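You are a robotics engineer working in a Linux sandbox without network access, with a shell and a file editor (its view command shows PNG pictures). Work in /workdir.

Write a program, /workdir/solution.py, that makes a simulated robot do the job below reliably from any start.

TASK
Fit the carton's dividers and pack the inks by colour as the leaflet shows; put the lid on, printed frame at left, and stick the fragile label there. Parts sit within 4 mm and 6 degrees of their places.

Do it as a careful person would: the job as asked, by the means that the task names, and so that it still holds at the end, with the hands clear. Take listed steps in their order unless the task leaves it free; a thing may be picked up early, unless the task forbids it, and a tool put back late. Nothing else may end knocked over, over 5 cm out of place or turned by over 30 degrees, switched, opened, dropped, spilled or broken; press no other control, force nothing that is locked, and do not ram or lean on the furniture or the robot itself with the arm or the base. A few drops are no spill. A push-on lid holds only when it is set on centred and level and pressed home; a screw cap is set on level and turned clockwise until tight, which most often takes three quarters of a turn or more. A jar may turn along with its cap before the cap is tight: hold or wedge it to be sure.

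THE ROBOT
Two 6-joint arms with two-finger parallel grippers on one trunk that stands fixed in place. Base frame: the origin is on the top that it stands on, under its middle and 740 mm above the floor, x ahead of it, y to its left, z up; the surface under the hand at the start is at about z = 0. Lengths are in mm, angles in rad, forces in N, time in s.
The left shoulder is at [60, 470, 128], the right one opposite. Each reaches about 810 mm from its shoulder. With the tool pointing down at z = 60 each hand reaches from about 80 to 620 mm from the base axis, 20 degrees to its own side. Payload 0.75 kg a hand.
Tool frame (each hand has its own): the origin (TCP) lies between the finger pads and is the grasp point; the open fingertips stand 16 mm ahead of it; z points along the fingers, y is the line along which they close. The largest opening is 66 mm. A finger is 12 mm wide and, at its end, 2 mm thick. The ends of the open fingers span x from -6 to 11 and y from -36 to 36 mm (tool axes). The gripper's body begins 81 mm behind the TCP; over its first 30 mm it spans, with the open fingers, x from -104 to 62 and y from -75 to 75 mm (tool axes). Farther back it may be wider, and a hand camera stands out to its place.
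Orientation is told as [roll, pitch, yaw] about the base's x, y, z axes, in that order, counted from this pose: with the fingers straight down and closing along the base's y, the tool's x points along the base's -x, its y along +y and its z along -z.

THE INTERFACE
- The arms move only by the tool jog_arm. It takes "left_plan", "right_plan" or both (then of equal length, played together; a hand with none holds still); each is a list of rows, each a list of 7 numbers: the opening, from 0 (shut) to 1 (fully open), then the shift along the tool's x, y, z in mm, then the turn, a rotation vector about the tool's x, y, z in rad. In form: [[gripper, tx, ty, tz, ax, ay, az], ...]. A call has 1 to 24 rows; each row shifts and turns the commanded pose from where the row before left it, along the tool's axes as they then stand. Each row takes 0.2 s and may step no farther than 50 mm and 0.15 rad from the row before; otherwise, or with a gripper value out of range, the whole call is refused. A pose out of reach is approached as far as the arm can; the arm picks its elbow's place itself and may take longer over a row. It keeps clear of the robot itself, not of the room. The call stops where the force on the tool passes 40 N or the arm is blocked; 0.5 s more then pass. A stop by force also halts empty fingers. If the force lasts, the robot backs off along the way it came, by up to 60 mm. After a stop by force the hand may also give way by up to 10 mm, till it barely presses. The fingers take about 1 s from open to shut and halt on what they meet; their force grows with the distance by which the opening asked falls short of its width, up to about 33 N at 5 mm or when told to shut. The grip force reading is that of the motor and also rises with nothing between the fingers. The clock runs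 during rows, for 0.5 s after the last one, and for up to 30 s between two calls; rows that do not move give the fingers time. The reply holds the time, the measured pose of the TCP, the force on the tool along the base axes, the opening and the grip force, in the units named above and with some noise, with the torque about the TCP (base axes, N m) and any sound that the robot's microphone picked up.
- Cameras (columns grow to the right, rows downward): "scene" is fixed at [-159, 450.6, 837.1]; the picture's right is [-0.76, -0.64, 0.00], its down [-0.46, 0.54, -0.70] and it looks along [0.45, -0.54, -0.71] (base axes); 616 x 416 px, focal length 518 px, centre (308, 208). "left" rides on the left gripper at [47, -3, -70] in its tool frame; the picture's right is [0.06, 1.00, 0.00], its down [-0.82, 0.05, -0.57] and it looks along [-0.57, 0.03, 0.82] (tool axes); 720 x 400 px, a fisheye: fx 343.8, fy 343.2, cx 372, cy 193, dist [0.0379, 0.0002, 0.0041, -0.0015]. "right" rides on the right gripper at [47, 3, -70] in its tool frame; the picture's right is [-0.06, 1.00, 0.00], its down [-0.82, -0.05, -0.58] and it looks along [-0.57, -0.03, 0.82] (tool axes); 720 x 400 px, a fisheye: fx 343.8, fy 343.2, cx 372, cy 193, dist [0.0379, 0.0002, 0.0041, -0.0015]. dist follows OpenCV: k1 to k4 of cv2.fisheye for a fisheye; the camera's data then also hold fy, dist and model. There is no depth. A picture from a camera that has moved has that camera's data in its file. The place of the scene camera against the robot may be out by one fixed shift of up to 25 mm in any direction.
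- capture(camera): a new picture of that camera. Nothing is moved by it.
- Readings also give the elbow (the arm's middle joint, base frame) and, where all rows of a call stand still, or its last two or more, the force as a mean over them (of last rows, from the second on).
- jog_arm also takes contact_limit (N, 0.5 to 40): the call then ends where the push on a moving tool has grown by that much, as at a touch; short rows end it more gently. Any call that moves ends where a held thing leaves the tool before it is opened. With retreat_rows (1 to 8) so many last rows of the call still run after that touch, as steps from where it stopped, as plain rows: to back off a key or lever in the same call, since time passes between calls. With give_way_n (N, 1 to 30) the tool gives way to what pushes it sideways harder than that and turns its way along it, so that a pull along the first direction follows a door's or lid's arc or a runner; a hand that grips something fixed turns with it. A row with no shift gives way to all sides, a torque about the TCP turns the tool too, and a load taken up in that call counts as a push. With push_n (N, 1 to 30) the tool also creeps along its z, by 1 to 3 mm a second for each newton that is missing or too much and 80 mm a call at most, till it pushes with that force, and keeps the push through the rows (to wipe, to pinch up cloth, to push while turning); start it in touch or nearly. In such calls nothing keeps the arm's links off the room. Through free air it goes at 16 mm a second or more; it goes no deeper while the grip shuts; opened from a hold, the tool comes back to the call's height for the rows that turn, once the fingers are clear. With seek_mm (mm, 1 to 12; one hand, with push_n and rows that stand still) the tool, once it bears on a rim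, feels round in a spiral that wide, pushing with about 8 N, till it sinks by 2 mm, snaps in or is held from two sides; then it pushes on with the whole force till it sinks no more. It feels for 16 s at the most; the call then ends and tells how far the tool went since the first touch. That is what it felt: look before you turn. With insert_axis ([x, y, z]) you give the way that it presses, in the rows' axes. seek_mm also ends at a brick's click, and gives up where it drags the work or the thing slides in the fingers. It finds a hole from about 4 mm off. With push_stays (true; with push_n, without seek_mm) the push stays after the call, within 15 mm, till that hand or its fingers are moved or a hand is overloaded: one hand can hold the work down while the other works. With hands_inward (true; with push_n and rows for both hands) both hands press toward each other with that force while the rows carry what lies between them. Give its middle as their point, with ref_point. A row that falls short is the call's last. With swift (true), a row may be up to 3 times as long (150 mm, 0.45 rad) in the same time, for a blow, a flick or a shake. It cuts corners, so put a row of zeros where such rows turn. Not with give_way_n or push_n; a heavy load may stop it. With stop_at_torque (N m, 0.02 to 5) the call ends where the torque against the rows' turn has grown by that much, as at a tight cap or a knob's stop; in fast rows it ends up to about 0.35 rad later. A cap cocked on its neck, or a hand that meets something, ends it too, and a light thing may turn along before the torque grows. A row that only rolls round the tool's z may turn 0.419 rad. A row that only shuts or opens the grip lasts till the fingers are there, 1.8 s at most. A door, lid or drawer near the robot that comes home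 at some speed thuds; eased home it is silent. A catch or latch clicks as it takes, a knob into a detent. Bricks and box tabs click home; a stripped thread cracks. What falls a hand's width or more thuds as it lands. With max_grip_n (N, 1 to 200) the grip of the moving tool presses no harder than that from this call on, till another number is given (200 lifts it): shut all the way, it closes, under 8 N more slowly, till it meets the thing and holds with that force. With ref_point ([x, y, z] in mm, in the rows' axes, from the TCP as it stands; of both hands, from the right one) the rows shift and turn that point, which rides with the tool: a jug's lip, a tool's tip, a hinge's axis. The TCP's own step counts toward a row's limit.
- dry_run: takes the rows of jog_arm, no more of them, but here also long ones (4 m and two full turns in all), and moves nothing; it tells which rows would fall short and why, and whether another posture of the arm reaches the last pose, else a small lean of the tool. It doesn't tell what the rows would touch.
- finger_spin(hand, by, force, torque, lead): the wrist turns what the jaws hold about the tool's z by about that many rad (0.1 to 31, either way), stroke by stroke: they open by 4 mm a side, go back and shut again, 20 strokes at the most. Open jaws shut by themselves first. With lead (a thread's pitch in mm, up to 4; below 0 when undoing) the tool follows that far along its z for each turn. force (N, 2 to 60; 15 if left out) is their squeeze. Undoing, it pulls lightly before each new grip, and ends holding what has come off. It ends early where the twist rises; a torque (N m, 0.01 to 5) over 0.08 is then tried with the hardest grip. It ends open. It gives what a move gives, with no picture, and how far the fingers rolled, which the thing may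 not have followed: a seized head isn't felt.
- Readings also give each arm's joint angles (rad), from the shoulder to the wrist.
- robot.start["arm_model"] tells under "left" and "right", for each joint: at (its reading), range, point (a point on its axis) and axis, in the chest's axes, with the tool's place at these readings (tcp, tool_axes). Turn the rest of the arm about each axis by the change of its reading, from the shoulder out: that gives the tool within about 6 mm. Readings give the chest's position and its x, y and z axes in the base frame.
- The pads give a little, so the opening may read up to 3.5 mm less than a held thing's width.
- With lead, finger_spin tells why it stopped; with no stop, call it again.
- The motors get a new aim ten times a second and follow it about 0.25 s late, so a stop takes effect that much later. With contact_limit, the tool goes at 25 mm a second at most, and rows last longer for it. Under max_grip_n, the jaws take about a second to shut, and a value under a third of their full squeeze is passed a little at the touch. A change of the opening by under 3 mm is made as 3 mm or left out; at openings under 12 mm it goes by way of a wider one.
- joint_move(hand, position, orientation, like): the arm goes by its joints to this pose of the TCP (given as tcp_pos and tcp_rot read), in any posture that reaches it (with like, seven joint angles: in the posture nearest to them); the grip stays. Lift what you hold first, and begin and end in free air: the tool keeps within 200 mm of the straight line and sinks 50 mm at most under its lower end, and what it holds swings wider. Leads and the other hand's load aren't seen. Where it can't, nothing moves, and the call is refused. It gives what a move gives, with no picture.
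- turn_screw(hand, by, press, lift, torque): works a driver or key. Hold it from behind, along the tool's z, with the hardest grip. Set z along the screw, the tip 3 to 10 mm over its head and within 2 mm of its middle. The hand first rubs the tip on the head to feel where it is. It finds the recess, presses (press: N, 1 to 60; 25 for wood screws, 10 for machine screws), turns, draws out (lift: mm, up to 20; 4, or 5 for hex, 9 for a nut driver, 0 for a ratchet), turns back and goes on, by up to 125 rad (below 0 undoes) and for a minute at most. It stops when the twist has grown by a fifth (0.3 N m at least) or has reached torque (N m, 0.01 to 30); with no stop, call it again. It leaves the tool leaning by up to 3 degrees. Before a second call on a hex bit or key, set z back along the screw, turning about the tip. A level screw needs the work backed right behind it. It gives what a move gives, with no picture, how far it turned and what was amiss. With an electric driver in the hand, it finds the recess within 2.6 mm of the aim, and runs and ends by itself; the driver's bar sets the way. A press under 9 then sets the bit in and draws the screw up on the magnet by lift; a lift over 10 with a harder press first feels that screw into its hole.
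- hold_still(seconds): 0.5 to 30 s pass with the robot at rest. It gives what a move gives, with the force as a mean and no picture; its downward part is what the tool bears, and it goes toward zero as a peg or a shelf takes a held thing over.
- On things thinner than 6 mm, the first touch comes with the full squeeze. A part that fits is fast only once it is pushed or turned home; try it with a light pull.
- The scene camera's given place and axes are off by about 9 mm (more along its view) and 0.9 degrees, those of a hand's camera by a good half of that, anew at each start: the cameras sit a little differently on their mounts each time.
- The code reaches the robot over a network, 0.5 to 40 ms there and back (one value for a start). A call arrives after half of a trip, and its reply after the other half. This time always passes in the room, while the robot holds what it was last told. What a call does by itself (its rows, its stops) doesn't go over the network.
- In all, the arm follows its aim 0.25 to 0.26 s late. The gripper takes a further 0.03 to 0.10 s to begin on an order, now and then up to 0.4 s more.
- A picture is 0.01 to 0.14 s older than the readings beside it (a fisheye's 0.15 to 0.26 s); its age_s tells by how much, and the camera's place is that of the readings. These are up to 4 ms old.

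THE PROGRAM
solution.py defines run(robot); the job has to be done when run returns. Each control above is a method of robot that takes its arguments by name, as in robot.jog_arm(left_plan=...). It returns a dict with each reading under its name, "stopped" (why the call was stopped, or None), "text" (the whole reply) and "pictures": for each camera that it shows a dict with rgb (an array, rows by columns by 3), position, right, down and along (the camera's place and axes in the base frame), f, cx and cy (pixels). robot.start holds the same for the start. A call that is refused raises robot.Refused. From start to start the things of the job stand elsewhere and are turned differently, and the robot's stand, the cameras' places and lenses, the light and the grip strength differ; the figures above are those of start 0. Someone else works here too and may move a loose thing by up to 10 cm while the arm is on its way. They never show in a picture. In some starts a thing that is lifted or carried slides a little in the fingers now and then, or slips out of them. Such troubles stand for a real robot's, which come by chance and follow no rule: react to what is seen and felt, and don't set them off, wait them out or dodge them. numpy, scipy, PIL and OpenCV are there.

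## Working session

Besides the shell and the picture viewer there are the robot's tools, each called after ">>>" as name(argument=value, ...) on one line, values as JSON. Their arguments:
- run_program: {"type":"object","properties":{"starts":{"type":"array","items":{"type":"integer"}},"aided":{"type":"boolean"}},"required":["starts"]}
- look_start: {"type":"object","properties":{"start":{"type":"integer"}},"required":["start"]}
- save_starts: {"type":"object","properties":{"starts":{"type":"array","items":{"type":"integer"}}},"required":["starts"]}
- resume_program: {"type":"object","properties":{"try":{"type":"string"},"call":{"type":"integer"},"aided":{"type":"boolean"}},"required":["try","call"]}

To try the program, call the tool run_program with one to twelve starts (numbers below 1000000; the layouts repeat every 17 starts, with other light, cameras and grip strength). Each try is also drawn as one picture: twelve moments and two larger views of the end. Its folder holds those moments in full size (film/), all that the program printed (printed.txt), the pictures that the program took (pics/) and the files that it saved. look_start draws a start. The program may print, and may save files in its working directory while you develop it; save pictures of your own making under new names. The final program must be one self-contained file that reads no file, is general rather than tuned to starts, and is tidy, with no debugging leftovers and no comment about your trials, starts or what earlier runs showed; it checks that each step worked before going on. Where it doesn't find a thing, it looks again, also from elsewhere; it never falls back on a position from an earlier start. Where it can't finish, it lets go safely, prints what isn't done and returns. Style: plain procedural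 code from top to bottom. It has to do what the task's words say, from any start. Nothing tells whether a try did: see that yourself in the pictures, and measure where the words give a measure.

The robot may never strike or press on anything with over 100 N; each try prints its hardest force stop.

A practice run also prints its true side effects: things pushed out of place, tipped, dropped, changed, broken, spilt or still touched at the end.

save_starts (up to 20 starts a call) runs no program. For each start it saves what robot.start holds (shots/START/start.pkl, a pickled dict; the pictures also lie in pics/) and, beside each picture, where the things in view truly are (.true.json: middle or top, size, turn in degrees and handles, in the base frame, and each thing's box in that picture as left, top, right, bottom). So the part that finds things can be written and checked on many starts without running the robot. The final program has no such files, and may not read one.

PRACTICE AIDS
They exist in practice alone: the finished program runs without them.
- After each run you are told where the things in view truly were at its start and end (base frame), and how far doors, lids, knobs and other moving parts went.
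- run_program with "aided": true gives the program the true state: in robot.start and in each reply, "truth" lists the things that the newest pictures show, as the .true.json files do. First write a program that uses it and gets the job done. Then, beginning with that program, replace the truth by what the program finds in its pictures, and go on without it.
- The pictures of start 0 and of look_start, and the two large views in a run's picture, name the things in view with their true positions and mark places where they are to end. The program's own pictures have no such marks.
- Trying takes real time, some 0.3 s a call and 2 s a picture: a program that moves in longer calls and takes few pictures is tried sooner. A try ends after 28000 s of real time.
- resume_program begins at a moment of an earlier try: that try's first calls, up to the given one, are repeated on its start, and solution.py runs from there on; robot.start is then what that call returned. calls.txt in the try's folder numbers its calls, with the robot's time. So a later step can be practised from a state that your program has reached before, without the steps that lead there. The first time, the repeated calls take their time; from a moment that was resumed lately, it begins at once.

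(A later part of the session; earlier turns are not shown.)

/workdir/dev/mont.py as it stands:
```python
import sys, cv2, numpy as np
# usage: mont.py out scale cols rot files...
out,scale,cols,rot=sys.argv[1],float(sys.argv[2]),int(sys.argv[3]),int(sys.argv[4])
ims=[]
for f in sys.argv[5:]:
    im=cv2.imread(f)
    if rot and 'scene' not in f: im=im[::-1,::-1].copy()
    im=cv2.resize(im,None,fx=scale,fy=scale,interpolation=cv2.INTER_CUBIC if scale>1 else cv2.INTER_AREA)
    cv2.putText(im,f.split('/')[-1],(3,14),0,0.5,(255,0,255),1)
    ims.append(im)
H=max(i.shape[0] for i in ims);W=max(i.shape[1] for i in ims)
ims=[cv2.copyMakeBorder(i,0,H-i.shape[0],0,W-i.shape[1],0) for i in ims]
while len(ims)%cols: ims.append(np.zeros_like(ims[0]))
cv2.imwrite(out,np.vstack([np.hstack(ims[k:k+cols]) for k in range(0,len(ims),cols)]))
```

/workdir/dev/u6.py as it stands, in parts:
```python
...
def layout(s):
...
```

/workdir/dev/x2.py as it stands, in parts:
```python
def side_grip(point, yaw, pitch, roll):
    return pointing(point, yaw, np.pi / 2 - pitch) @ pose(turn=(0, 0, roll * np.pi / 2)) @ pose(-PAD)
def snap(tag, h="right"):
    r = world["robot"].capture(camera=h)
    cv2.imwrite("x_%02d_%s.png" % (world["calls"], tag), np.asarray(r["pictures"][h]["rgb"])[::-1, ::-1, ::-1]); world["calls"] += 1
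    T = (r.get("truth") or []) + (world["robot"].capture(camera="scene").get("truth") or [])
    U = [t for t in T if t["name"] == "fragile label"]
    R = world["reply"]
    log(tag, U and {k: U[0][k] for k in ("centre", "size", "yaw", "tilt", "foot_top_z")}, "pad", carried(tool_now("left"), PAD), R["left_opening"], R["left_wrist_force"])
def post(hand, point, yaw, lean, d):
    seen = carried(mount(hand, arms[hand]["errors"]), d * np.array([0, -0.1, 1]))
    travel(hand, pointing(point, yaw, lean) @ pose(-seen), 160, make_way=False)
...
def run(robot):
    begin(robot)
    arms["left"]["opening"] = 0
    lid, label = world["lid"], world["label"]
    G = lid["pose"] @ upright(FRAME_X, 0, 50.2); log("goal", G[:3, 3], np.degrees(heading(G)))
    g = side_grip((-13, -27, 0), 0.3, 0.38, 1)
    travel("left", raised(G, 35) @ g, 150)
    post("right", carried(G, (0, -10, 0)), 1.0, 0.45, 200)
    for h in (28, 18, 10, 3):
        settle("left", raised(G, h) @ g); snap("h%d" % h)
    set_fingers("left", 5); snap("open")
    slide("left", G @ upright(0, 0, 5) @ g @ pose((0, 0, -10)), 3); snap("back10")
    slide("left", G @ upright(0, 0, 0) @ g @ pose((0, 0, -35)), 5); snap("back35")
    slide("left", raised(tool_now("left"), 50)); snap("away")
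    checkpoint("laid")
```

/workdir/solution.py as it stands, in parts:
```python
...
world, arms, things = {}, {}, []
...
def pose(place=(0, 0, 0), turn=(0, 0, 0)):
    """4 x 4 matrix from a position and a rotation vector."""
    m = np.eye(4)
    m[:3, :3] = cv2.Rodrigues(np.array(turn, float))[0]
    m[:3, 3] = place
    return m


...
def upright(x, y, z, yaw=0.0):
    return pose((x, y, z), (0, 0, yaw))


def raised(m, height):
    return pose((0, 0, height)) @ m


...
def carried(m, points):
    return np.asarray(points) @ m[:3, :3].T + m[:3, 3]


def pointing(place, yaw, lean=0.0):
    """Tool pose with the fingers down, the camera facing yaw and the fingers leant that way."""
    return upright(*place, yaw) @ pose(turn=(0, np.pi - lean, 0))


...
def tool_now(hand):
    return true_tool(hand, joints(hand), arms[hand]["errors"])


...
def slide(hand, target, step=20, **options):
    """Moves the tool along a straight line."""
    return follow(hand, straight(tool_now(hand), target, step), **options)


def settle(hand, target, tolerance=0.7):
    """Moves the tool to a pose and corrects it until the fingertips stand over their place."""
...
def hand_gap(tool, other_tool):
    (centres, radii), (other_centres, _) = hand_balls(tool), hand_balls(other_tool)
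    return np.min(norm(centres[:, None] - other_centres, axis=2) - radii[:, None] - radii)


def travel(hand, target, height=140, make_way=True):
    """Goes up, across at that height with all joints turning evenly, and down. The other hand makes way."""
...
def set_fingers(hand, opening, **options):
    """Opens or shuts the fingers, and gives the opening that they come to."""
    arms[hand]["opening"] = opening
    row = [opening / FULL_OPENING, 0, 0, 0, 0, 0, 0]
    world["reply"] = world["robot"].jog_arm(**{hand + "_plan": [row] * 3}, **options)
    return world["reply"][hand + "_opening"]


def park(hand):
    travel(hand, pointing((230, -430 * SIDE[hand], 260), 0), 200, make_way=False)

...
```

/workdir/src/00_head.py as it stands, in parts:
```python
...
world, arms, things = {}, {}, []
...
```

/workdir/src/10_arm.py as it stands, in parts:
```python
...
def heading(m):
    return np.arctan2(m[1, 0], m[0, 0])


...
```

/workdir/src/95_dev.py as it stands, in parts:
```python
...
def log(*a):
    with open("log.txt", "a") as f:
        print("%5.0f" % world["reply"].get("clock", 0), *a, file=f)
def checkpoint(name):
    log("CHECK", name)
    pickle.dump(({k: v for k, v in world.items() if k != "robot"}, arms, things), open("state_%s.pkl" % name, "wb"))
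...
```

```bash
cd /workdir; R=$(ls -d runs/*_start4 | tail -1); cat $R/log.txt | cut -c1-260; python3 - <<E
import glob,cv2,numpy as np
I=[cv2.resize(cv2.imread(f)[40:330,200:500],None,fx=1.5,fy=1.5,interpolation=cv2.INTER_CUBIC) for f in sorted(glob.glob('$R/x_*.png'))]
cv2.imwrite('view/a.png',np.vstack([np.hstack(I[:4]),np.hstack(I[4:8])]))
E
tail -1 $R/calls.txt
```

```text
  653 goal [265.1  46.1  86.7] -90.59084256702637
  659 h28 {'centre': [268.0, 51.0, 105.0], 'size': [46.0, 74.0, 0.0], 'yaw': -91.0, 'tilt': 24, 'foot_top_z': [91.0, 120.0]} pad [237.8  59.2 115.3] 0.2 [-0.4, -1.1, 1.2]
  663 h18 {'centre': [269.0, 50.0, 99.0], 'size': [46.0, 74.0, 0.0], 'yaw': -91.0, 'tilt': 21, 'foot_top_z': [88.0, 110.0]} pad [238.3  59.7 105.2] 0.2 [-1.0, -0.2, 1.7]
  664 h10 {'centre': [269.0, 48.0, 95.0], 'size': [46.0, 74.0, 0.0], 'yaw': -91.0, 'tilt': 20, 'foot_top_z': [88.0, 102.0]} pad [238.6  58.9  97.2] 0.2 [1.7, -0.2, 2.9]
  668 h3 {'centre': [268.0, 48.0, 93.0], 'size': [46.0, 74.0, 0.0], 'yaw': -90.0, 'tilt': 10, 'foot_top_z': [88.0, 98.0]} pad [237.9  58.3  93.1] 0.4 [-1.5, 2.4, 13.2]
  669 open {'centre': [269.0, 47.0, 93.0], 'size': [46.0, 74.0, 0.0], 'yaw': -91.0, 'tilt': 6, 'foot_top_z': [89.0, 97.0]} pad [238.6  58.4  93.9] 2.8 [-1.7, 3.5, 13.0]
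  671 back10 {'centre': [266.0, 55.0, 93.0], 'size': [46.0, 74.0, 0.0], 'yaw': -91.0, 'tilt': 7, 'foot_top_z': [88.0, 98.0]} pad [236.   66.3  94.2] 3.6 [2.9, -5.5, 5.0]
  673 back35 {'centre': [257.0, 82.0, 90.0], 'size': [46.0, 74.0, 0.0], 'yaw': -94.0, 'tilt': 6, 'foot_top_z': [85.0, 95.0]} pad [227.6  94.2  90. ] 4.8 [1.0, -3.9, -0.7]
  674 away {'centre': [256.0, 90.0, 123.0], 'size': [46.0, 74.0, 0.0], 'yaw': -93.0, 'tilt': 26, 'foot_top_z': [107.0, 140.0]} pad [226.8  97.7 136.8] 5.0 [-0.4, 0.8, -3.1]
  674 CHECK laid
473 674.3 s capture
```

View /workdir/view/a.png

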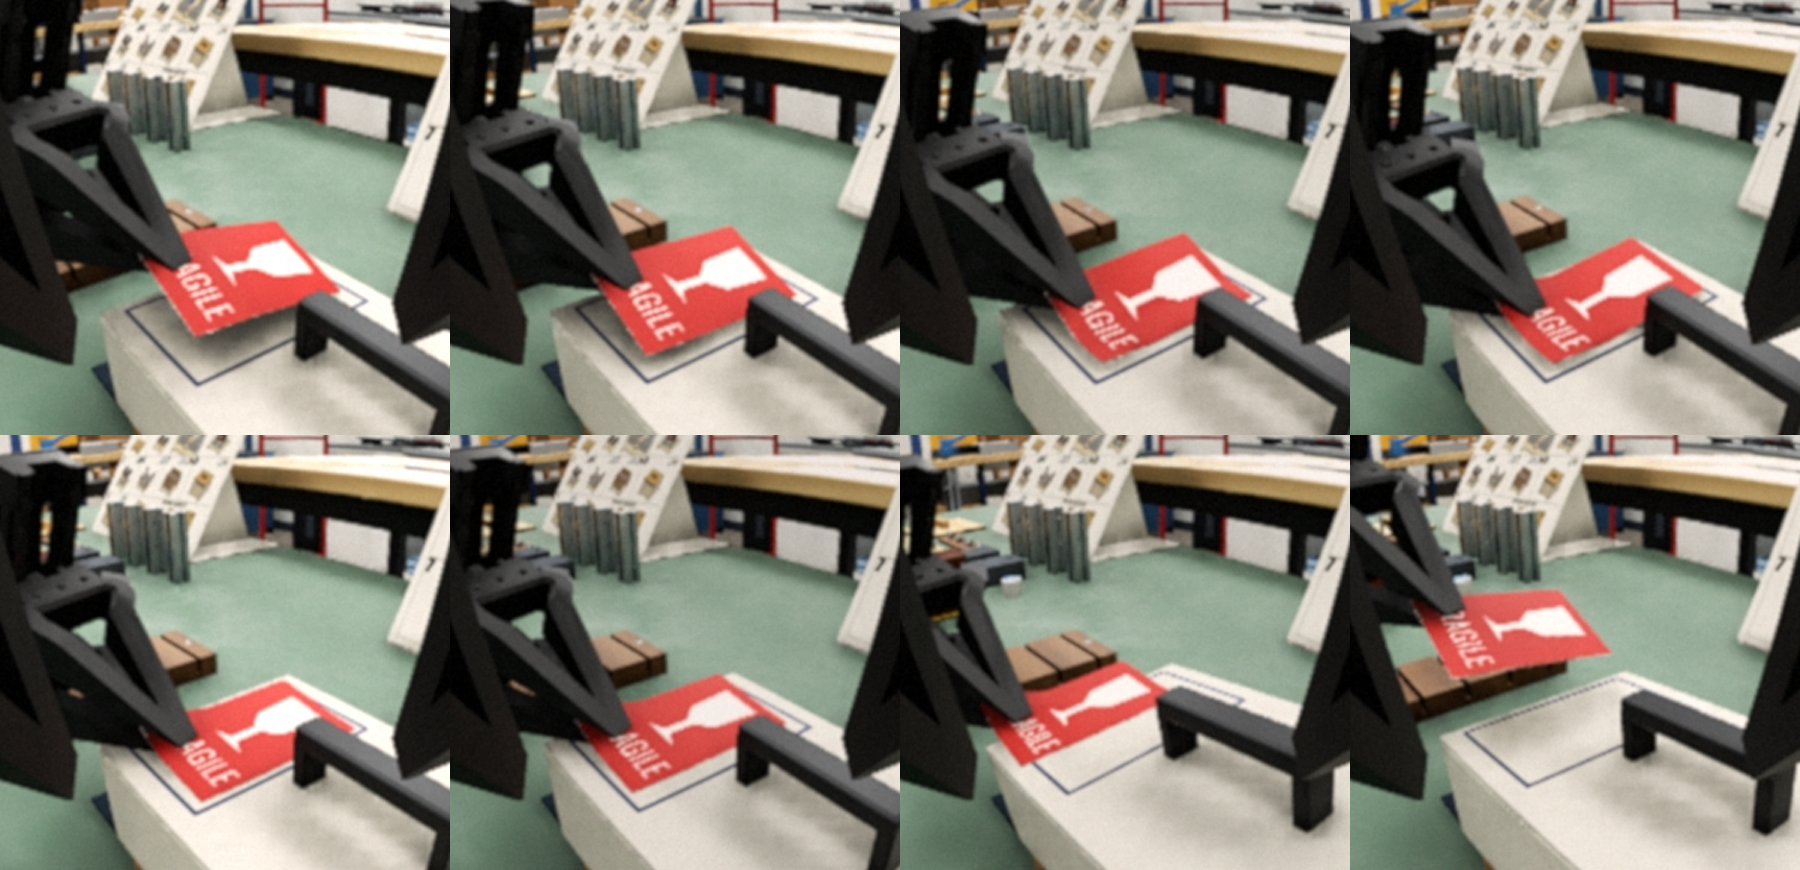

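```bash
cd /workdir
python3 - <<'E'
s=open('dev/x2.py').read()
s=s[:s.index('    g = side_grip((-13')]
s=s.replace('def snap(tag, h="right"):','def snap(tag, h="scene"):').replace('[::-1, ::-1, ::-1])','[::(1 if h=="scene" else -1), ::(1 if h=="scene" else -1), ::-1])').replace('R["left_wrist_force"])','R["left_wrist_force"], R["right_wrist_force"], [(t["centre"], t["tilt"]) for t in T if t["name"] == "carton lid"][:1])')
s+='''    g = side_grip((-13, -27, 0), 0.3, 0.42, 1)
    travel("left", raised(G, 35) @ g, 150)
    settle("left", raised(G, 12) @ g); snap("h12")
    def tip(x, y, z, lean=0.35):
        return G @ pointing((x, y, z), np.pi, lean) @ pose((-3.5, 0, -15.5))
    arms["right"]["opening"] = 0
    travel("right", tip(8, 10, 25), 150, make_way=False)
    log("gap", hand_gap(tool_now("left"), tip(8, 10, 0)))
    settle("right", tip(8, 10, 10))
    slide("right", tip(8, 10, -6), 4, free=False); snap("pinned"); snap("own", "right"); log(carried(inv(G) @ tool_now("right"), (3.5, 0, 15.5)))
    set_fingers("left", 6); snap("open")
    for d in (6, 12, 20, 32):
        slide("left", G @ upright(-d * 0.95, -d * 0.3, 13) @ g, 3, free=False); snap("back%d" % d)
    slide("left", raised(tool_now("left"), 50) @ pose((0, 0, -30)))
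    slide("right", tip(8, 10, 30)); snap("away")
    park("left")
    arms["right"]["opening"] = 66
    post("right", carried(G, (0, -10, 0)), 1.0, 0.6, 170); snap("laid", "right")
    checkpoint("laid")
    arms["right"]["opening"] = 0
    travel("right", tip(0, 0, 15, 0.1), 140)
    for x, y in ((0, 0), (-12, -27), (12, -27), (0, 27)):
        settle("right", tip(x, y, 12, 0.1))
        slide("right", tip(x, y, -6, 0.1), 5, free=False); snap("dab"); log(carried(inv(G) @ tool_now("right"), (3.5, 0, 15.5)))
        slide("right", tip(x, y, 12, 0.1)); snap("up")
    arms["right"]["opening"] = 66
    post("right", carried(G, (0, -10, 0)), 1.0, 0.6, 170); snap("end", "right")
'''
open('dev/x3.py','w').write(s)
E
cat src/[0-4]*.py src/95_dev.py dev/x3.py > solution.py
```

```text
(no output)
```

>>> resume_program(try="014_start4", call=440, aided=true)

```text
start 4: the program ran to its end; ended at 710 s after 75 calls; force stops 0; side effects: none; picture: runs/016_start4/film.png
truly, at the start (base frame, mm): shallow carton middle [284.0, 28.0, 31.0], turned -165.0 degrees; long divider middle [372.0, 285.0, 29.0], turned -90.0 degrees; short divider middle [334.0, 285.0, 29.0], turned -90.0 degrees; short divider middle [296.0, 285.0, 29.0], turned -90.0 degrees; short divider middle [258.0, 285.0, 29.0], turned -90.0 degrees; red ink bottle middle [388.0, -250.0, 39.0], turned -117.0 degrees; yellow ink bottle middle [287.0, -162.0, 39.0], turned 123.0 degrees; green ink bottle middle [119.0, -17.0, 39.0], turned -29.0 degrees; blue ink bottle middle [450.0, -134.0, 39.0], turned 81.0 degrees; green ink bottle middle [477.0, 132.0, 39.0], turned -70.0 degrees; blue ink bottle middle [171.0, -109.0, 39.0], turned -1.0 degrees; red ink bottle middle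 [207.0, -271.0, 39.0], turned -163.0 degrees; yellow ink bottle middle [300.0, -368.0, 39.0], turned -92.0 degrees; carton lid middle [467.0, 335.0, 38.0], turned -91.0 degrees; fragile label middle [430.0, 12.0, 75.0], turned -92.0 degrees; label feeder middle [476.0, 10.0, 38.0], turned -92.0 degrees
truly, at the end (base frame, mm): shallow carton middle [268.0, -15.0, 30.0], turned -91.0 degrees; carton lid middle [268.0, -15.0, 74.0], turned -90.0 degrees; fragile label middle [270.0, 51.0, 88.0], turned -92.0 degrees; desk clock middle [295.0, 522.0, 38.0], turned -180.0 degrees; label feeder middle [476.0, 10.0, 38.0], turned -92.0 degrees; foam corner middle [285.0, 613.0, 15.0], turned -90.0 degrees; drying capsule middle [415.0, 525.0, 12.0], turned -90.0 degrees; foam corner middle [415.0, 613.0, 15.0], turned -90.0 degrees; corner post middle [515.0, 522.0, 50.0], turned -90.0 degrees; foam corner middle [285.0, 705.0, 15.0], turned -90.0 degrees; corner post middle [515.0, 588.0, 50.0], turned -90.0 degrees; foam corner middle [415.0, 705.0, 15.0], turned -90.0 degrees; corner post middle [515.0, 654.0, 50.0], turned -90.0 degrees; leaflet middle [660.0, -11.0, 133.0], turned -90.0 degrees
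```

```bash
cd /workdir; R=$(ls -d runs/*_start4 | tail -1); cat $R/log.txt | sed "s/'size': \[[^]]*\], //; s/'centre': //; s/'foot_top_z'/z/" | cut -c1-200; python3 dev/mont.py view/a.png 1 2 0 $R/x_*pinned.png $R/x_*own.png $R/x_*laid.png $R/x_*end.png
```

```text
  653 goal [265.1  46.1  86.7] -90.59084256702637
  659 h12 {[269.0, 48.0, 95.0], 'yaw': -92.0, 'tilt': 22, z: [88.0, 103.0]} pad [238.2  58.6  98. ] 0.2 [-0.4, 3.6, 0.4] [-0.3, 0.0, 0.4] [([267.0, -17.0, 74.0], 0)]
  662 gap 0.31618668361574365
  664 pinned {[269.0, 48.0, 95.0], 'yaw': -92.0, 'tilt': 23, z: [88.0, 103.0]} pad [238.5  58.2  97.9] 0.2 [-0.9, 4.2, 1.1] [-0.1, -3.3, 9.8] [([268.0, -17.0, 74.0], 0)]
  664 own {[269.0, 48.0, 95.0], 'yaw': -92.0, 'tilt': 23, z: [88.0, 103.0]} pad [238.5  58.2  97.9] 0.2 [-0.9, 4.2, 1.1] [-0.1, -3.3, 9.8] [([268.0, -17.0, 74.0], 0)]
  664 [ 6.7 12.1  3.9]
  666 open {[270.0, 50.0, 96.0], 'yaw': -91.0, 'tilt': 8, z: [88.0, 104.0]} pad [238.3  57.8  98.1] 6.4 [-0.9, 1.8, 0.8] [0.5, -1.4, 9.2] [([268.0, -16.0, 74.0], 0)]
  667 back6 {[270.0, 50.0, 94.0], 'yaw': -91.0, 'tilt': 8, z: [88.0, 100.0]} pad [235.1  64.4  99.9] 6.4 [1.8, -2.9, -2.4] [-0.1, -0.5, 8.5] [([268.0, -16.0, 74.0], 0)]
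  668 back12 {[269.0, 50.0, 92.0], 'yaw': -91.0, 'tilt': 8, z: [88.0, 97.0]} pad [234.5  70.   99.5] 6.4 [2.2, -3.1, -1.1] [0.0, -0.9, 8.5] [([268.0, -16.0, 74.0], 0)]
  670 back20 {[269.0, 50.0, 91.0], 'yaw': -91.0, 'tilt': 8, z: [88.0, 94.0]} pad [231.6  77.7 100. ] 6.4 [1.1, -3.9, -2.3] [0.1, -1.3, 9.0] [([268.0, -16.0, 74.0], 0)]
  671 back32 {[269.0, 51.0, 90.0], 'yaw': -91.0, 'tilt': 8, z: [88.0, 93.0]} pad [227.8  89.6 100.3] 6.4 [0.4, -3.5, -1.5] [0.4, 0.4, 10.0] [([268.0, -16.0, 74.0], 0)]
  674 away {[269.0, 50.0, 88.0], 'yaw': -91.0, 'tilt': 0, z: [88.0, 89.0]} pad [219.8 117.2 162.7] 6.4 [-0.2, -0.4, -3.0] [0.6, 0.0, -1.1] [([268.0, -16.0, 74.0], 0)]
  685 laid {[269.0, 50.0, 88.0], 'yaw': -91.0, 'tilt': 0, z: [88.0, 89.0]} pad [227.4 429.9 251.8] 6.4 [0.2, -1.0, -2.5] [0.8, -0.7, 1.3] [([268.0, -16.0, 74.0], 0)]
  685 CHECK laid
  690 dab {[270.0, 51.0, 88.0], 'yaw': -91.0, 'tilt': 0, z: [88.0, 88.0]} pad [227.9 429.8 252.6] 6.4 [0.0, -0.9, -0.8] [-3.0, -4.8, 14.1] [([269.0, -16.0, 74.0], 0)]
  690 [-1.1  0.7  2.2]
  691 up {[269.0, 50.0, 88.0], 'yaw': -91.0, 'tilt': 0, z: [88.0, 89.0]} pad [227.9 429.8 252.8] 6.4 [-0.7, -0.4, -1.8] [-1.5, -2.9, -0.2] [([268.0, -16.0, 74.0], 0)]
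  697 dab {[269.0, 50.0, 88.0], 'yaw': -91.0, 'tilt': 0, z: [88.0, 88.0]} pad [228.  430.2 253.7] 6.4 [0.3, -1.0, -0.7] [2.4, 5.8, 5.2] [([268.0, -16.0, 74.0], 0)]
  697 [-12.6 -26.6   2.3]
  698 up {[269.0, 50.0, 88.0], 'yaw': -91.0, 'tilt': 0, z: [88.0, 89.0]} pad [228.  430.2 253.7] 6.4 [0.6, -0.6, -1.2] [-2.2, -6.9, -1.2] [([268.0, -16.0, 74.0], 0)]
  701 dab {[270.0, 51.0, 88.0], 'yaw': -92.0, 'tilt': 0, z: [88.0, 88.0]} pad [228.1 429.9 253.9] 6.4 [0.6, -0.6, -1.1] [0.1, 1.0, 11.2] [([268.0, -16.0, 74.0], 0)]
  701 [ 11.  -26.6   2. ]
  702 up {[270.0, 51.0, 88.0], 'yaw': -92.0, 'tilt': 0, z: [88.0, 89.0]} pad [228.1 430.  254. ] 6.4 [0.9, -0.1, 0.1] [-2.1, -4.9, -2.5] [([268.0, -16.0, 74.0], 0)]
  706 dab {[270.0, 51.0, 88.0], 'yaw': -92.0, 'tilt': 0, z: [88.0, 89.0]} pad [228.1 430.  254.2] 6.4 [0.5, -0.7, 0.6] [2.6, 5.4, 4.9] [([268.0, -15.0, 74.0], 0)]
  706 [-2.6 26.6  2.4]
  707 up {[270.0, 51.0, 88.0], 'yaw': -92.0, 'tilt': 0, z: [88.0, 89.0]} pad [228.1 430.  254. ] 6.4 [0.0, 0.1, -1.5] [-3.9, -7.2, -1.1] [([268.0, -15.0, 74.0], 0)]
  710 end {[270.0, 51.0, 88.0], 'yaw': -92.0, 'tilt': 0, z: [88.0, 89.0]} pad [228.2 430.  254.1] 6.4 [0.4, 0.1, 0.1] [0.7, 0.1, 2.8] [([268.0, -15.0, 74.0], 0)]
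```

View /workdir/view/a.png

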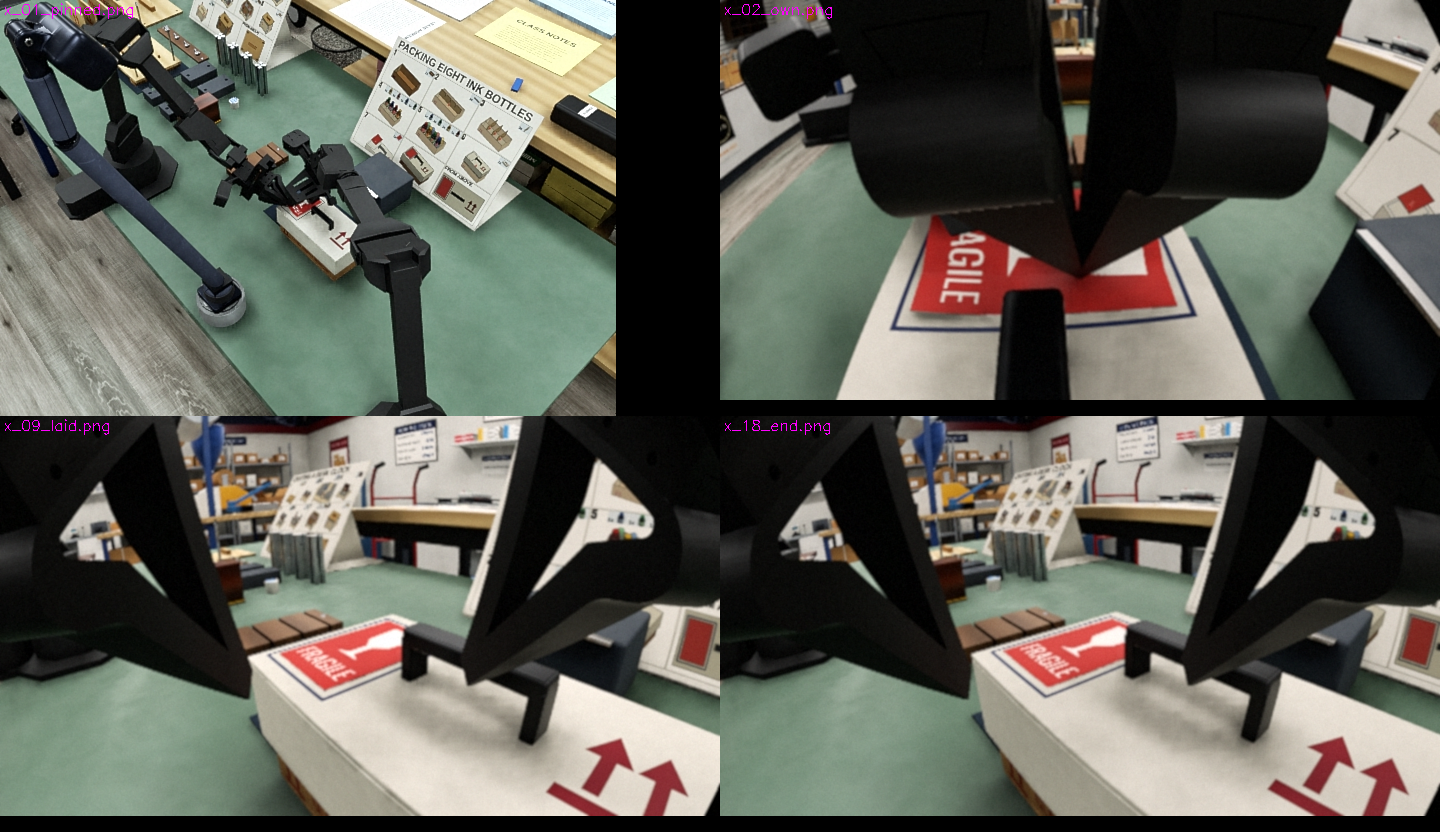

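```bash
cd /workdir
python3 - <<'E'
exec(open('/workdir/dev/u6.py').read().split("if __name__")[0])
for s in range(17):
    layout(s)
    f=lambda k:(world[k]['pose'][:2,3].round().tolist(),round(np.degrees(heading(world[k]['pose'])))) if k in world else None
    print(s,'mat',world['mat'][:2,3],'lid',f('lid'),'label',f('label'),'carton',f('carton'))
E
```

```text
0 mat [300. -15.] lid ([585.0, 292.0], -162) label ([442.0, -12.0], -86) carton ([272.0, -87.0], -169)
1 mat [300. -15.] lid ([515.0, 334.0], 109) label ([434.0, 69.0], -110) carton ([291.0, -7.0], 85)
2 mat [ 300. -115.] lid ([586.0, 238.0], -29) label ([448.0, -122.0], -89) carton ([307.0, -188.0], -166)
3 mat [300. -65.] lid ([555.0, 230.0], -98) label ([444.0, -133.0], -82) carton ([293.0, -61.0], -90)
4 mat [300.  35.] lid ([467.0, 335.0], -91) label ([430.0, 12.0], -92) carton ([284.0, 28.0], -165)
5 mat [ 300. -115.] lid ([543.0, 136.0], 158) label ([428.0, -73.0], -89) carton ([285.0, -36.0], -94)
6 mat [300.  35.] lid ([467.0, 273.0], -87) label ([430.0, -6.0], -86) carton ([303.0, 29.0], -89)
7 mat [250.  35.] lid ([488.0, 373.0], 27) label ([400.0, 10.0], -90) carton ([293.0, 54.0], 96)
8 mat [300.  35.] lid ([466.0, 303.0], -98) label ([415.0, 12.0], -92) carton ([303.0, 21.0], -93)
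9 mat [300.  35.] lid ([569.0, 391.0], -13) label ([443.0, 48.0], -95) carton ([290.0, -32.0], -26)
10 mat [300.  35.] lid ([497.0, 378.0], -82) label ([450.0, 10.0], -90) carton ([294.0, -42.0], -178)
11 mat [300. -15.] lid ([472.0, 246.0], 100) label ([450.0, -40.0], -90) carton ([316.0, -68.0], -43)
12 mat [300.  35.] lid ([572.0, 364.0], 137) label ([438.0, 74.0], -82) carton ([290.0, 40.0], -174)
13 mat [ 300. -115.] lid ([569.0, 191.0], -165) label ([443.0, -251.0], -87) carton ([343.0, -127.0], 92)
14 mat [300.  35.] lid ([462.0, 333.0], -95) label ([420.0, 9.0], -88) carton ([306.0, 59.0], 98)
15 mat [300.  35.] lid ([491.0, 376.0], -68) label ([445.0, -11.0], -87) carton ([301.0, -8.0], 175)
16 mat [250. -15.] lid ([470.0, 283.0], 11) label ([400.0, -40.0], -90) carton ([269.0, -1.0], 37)
```

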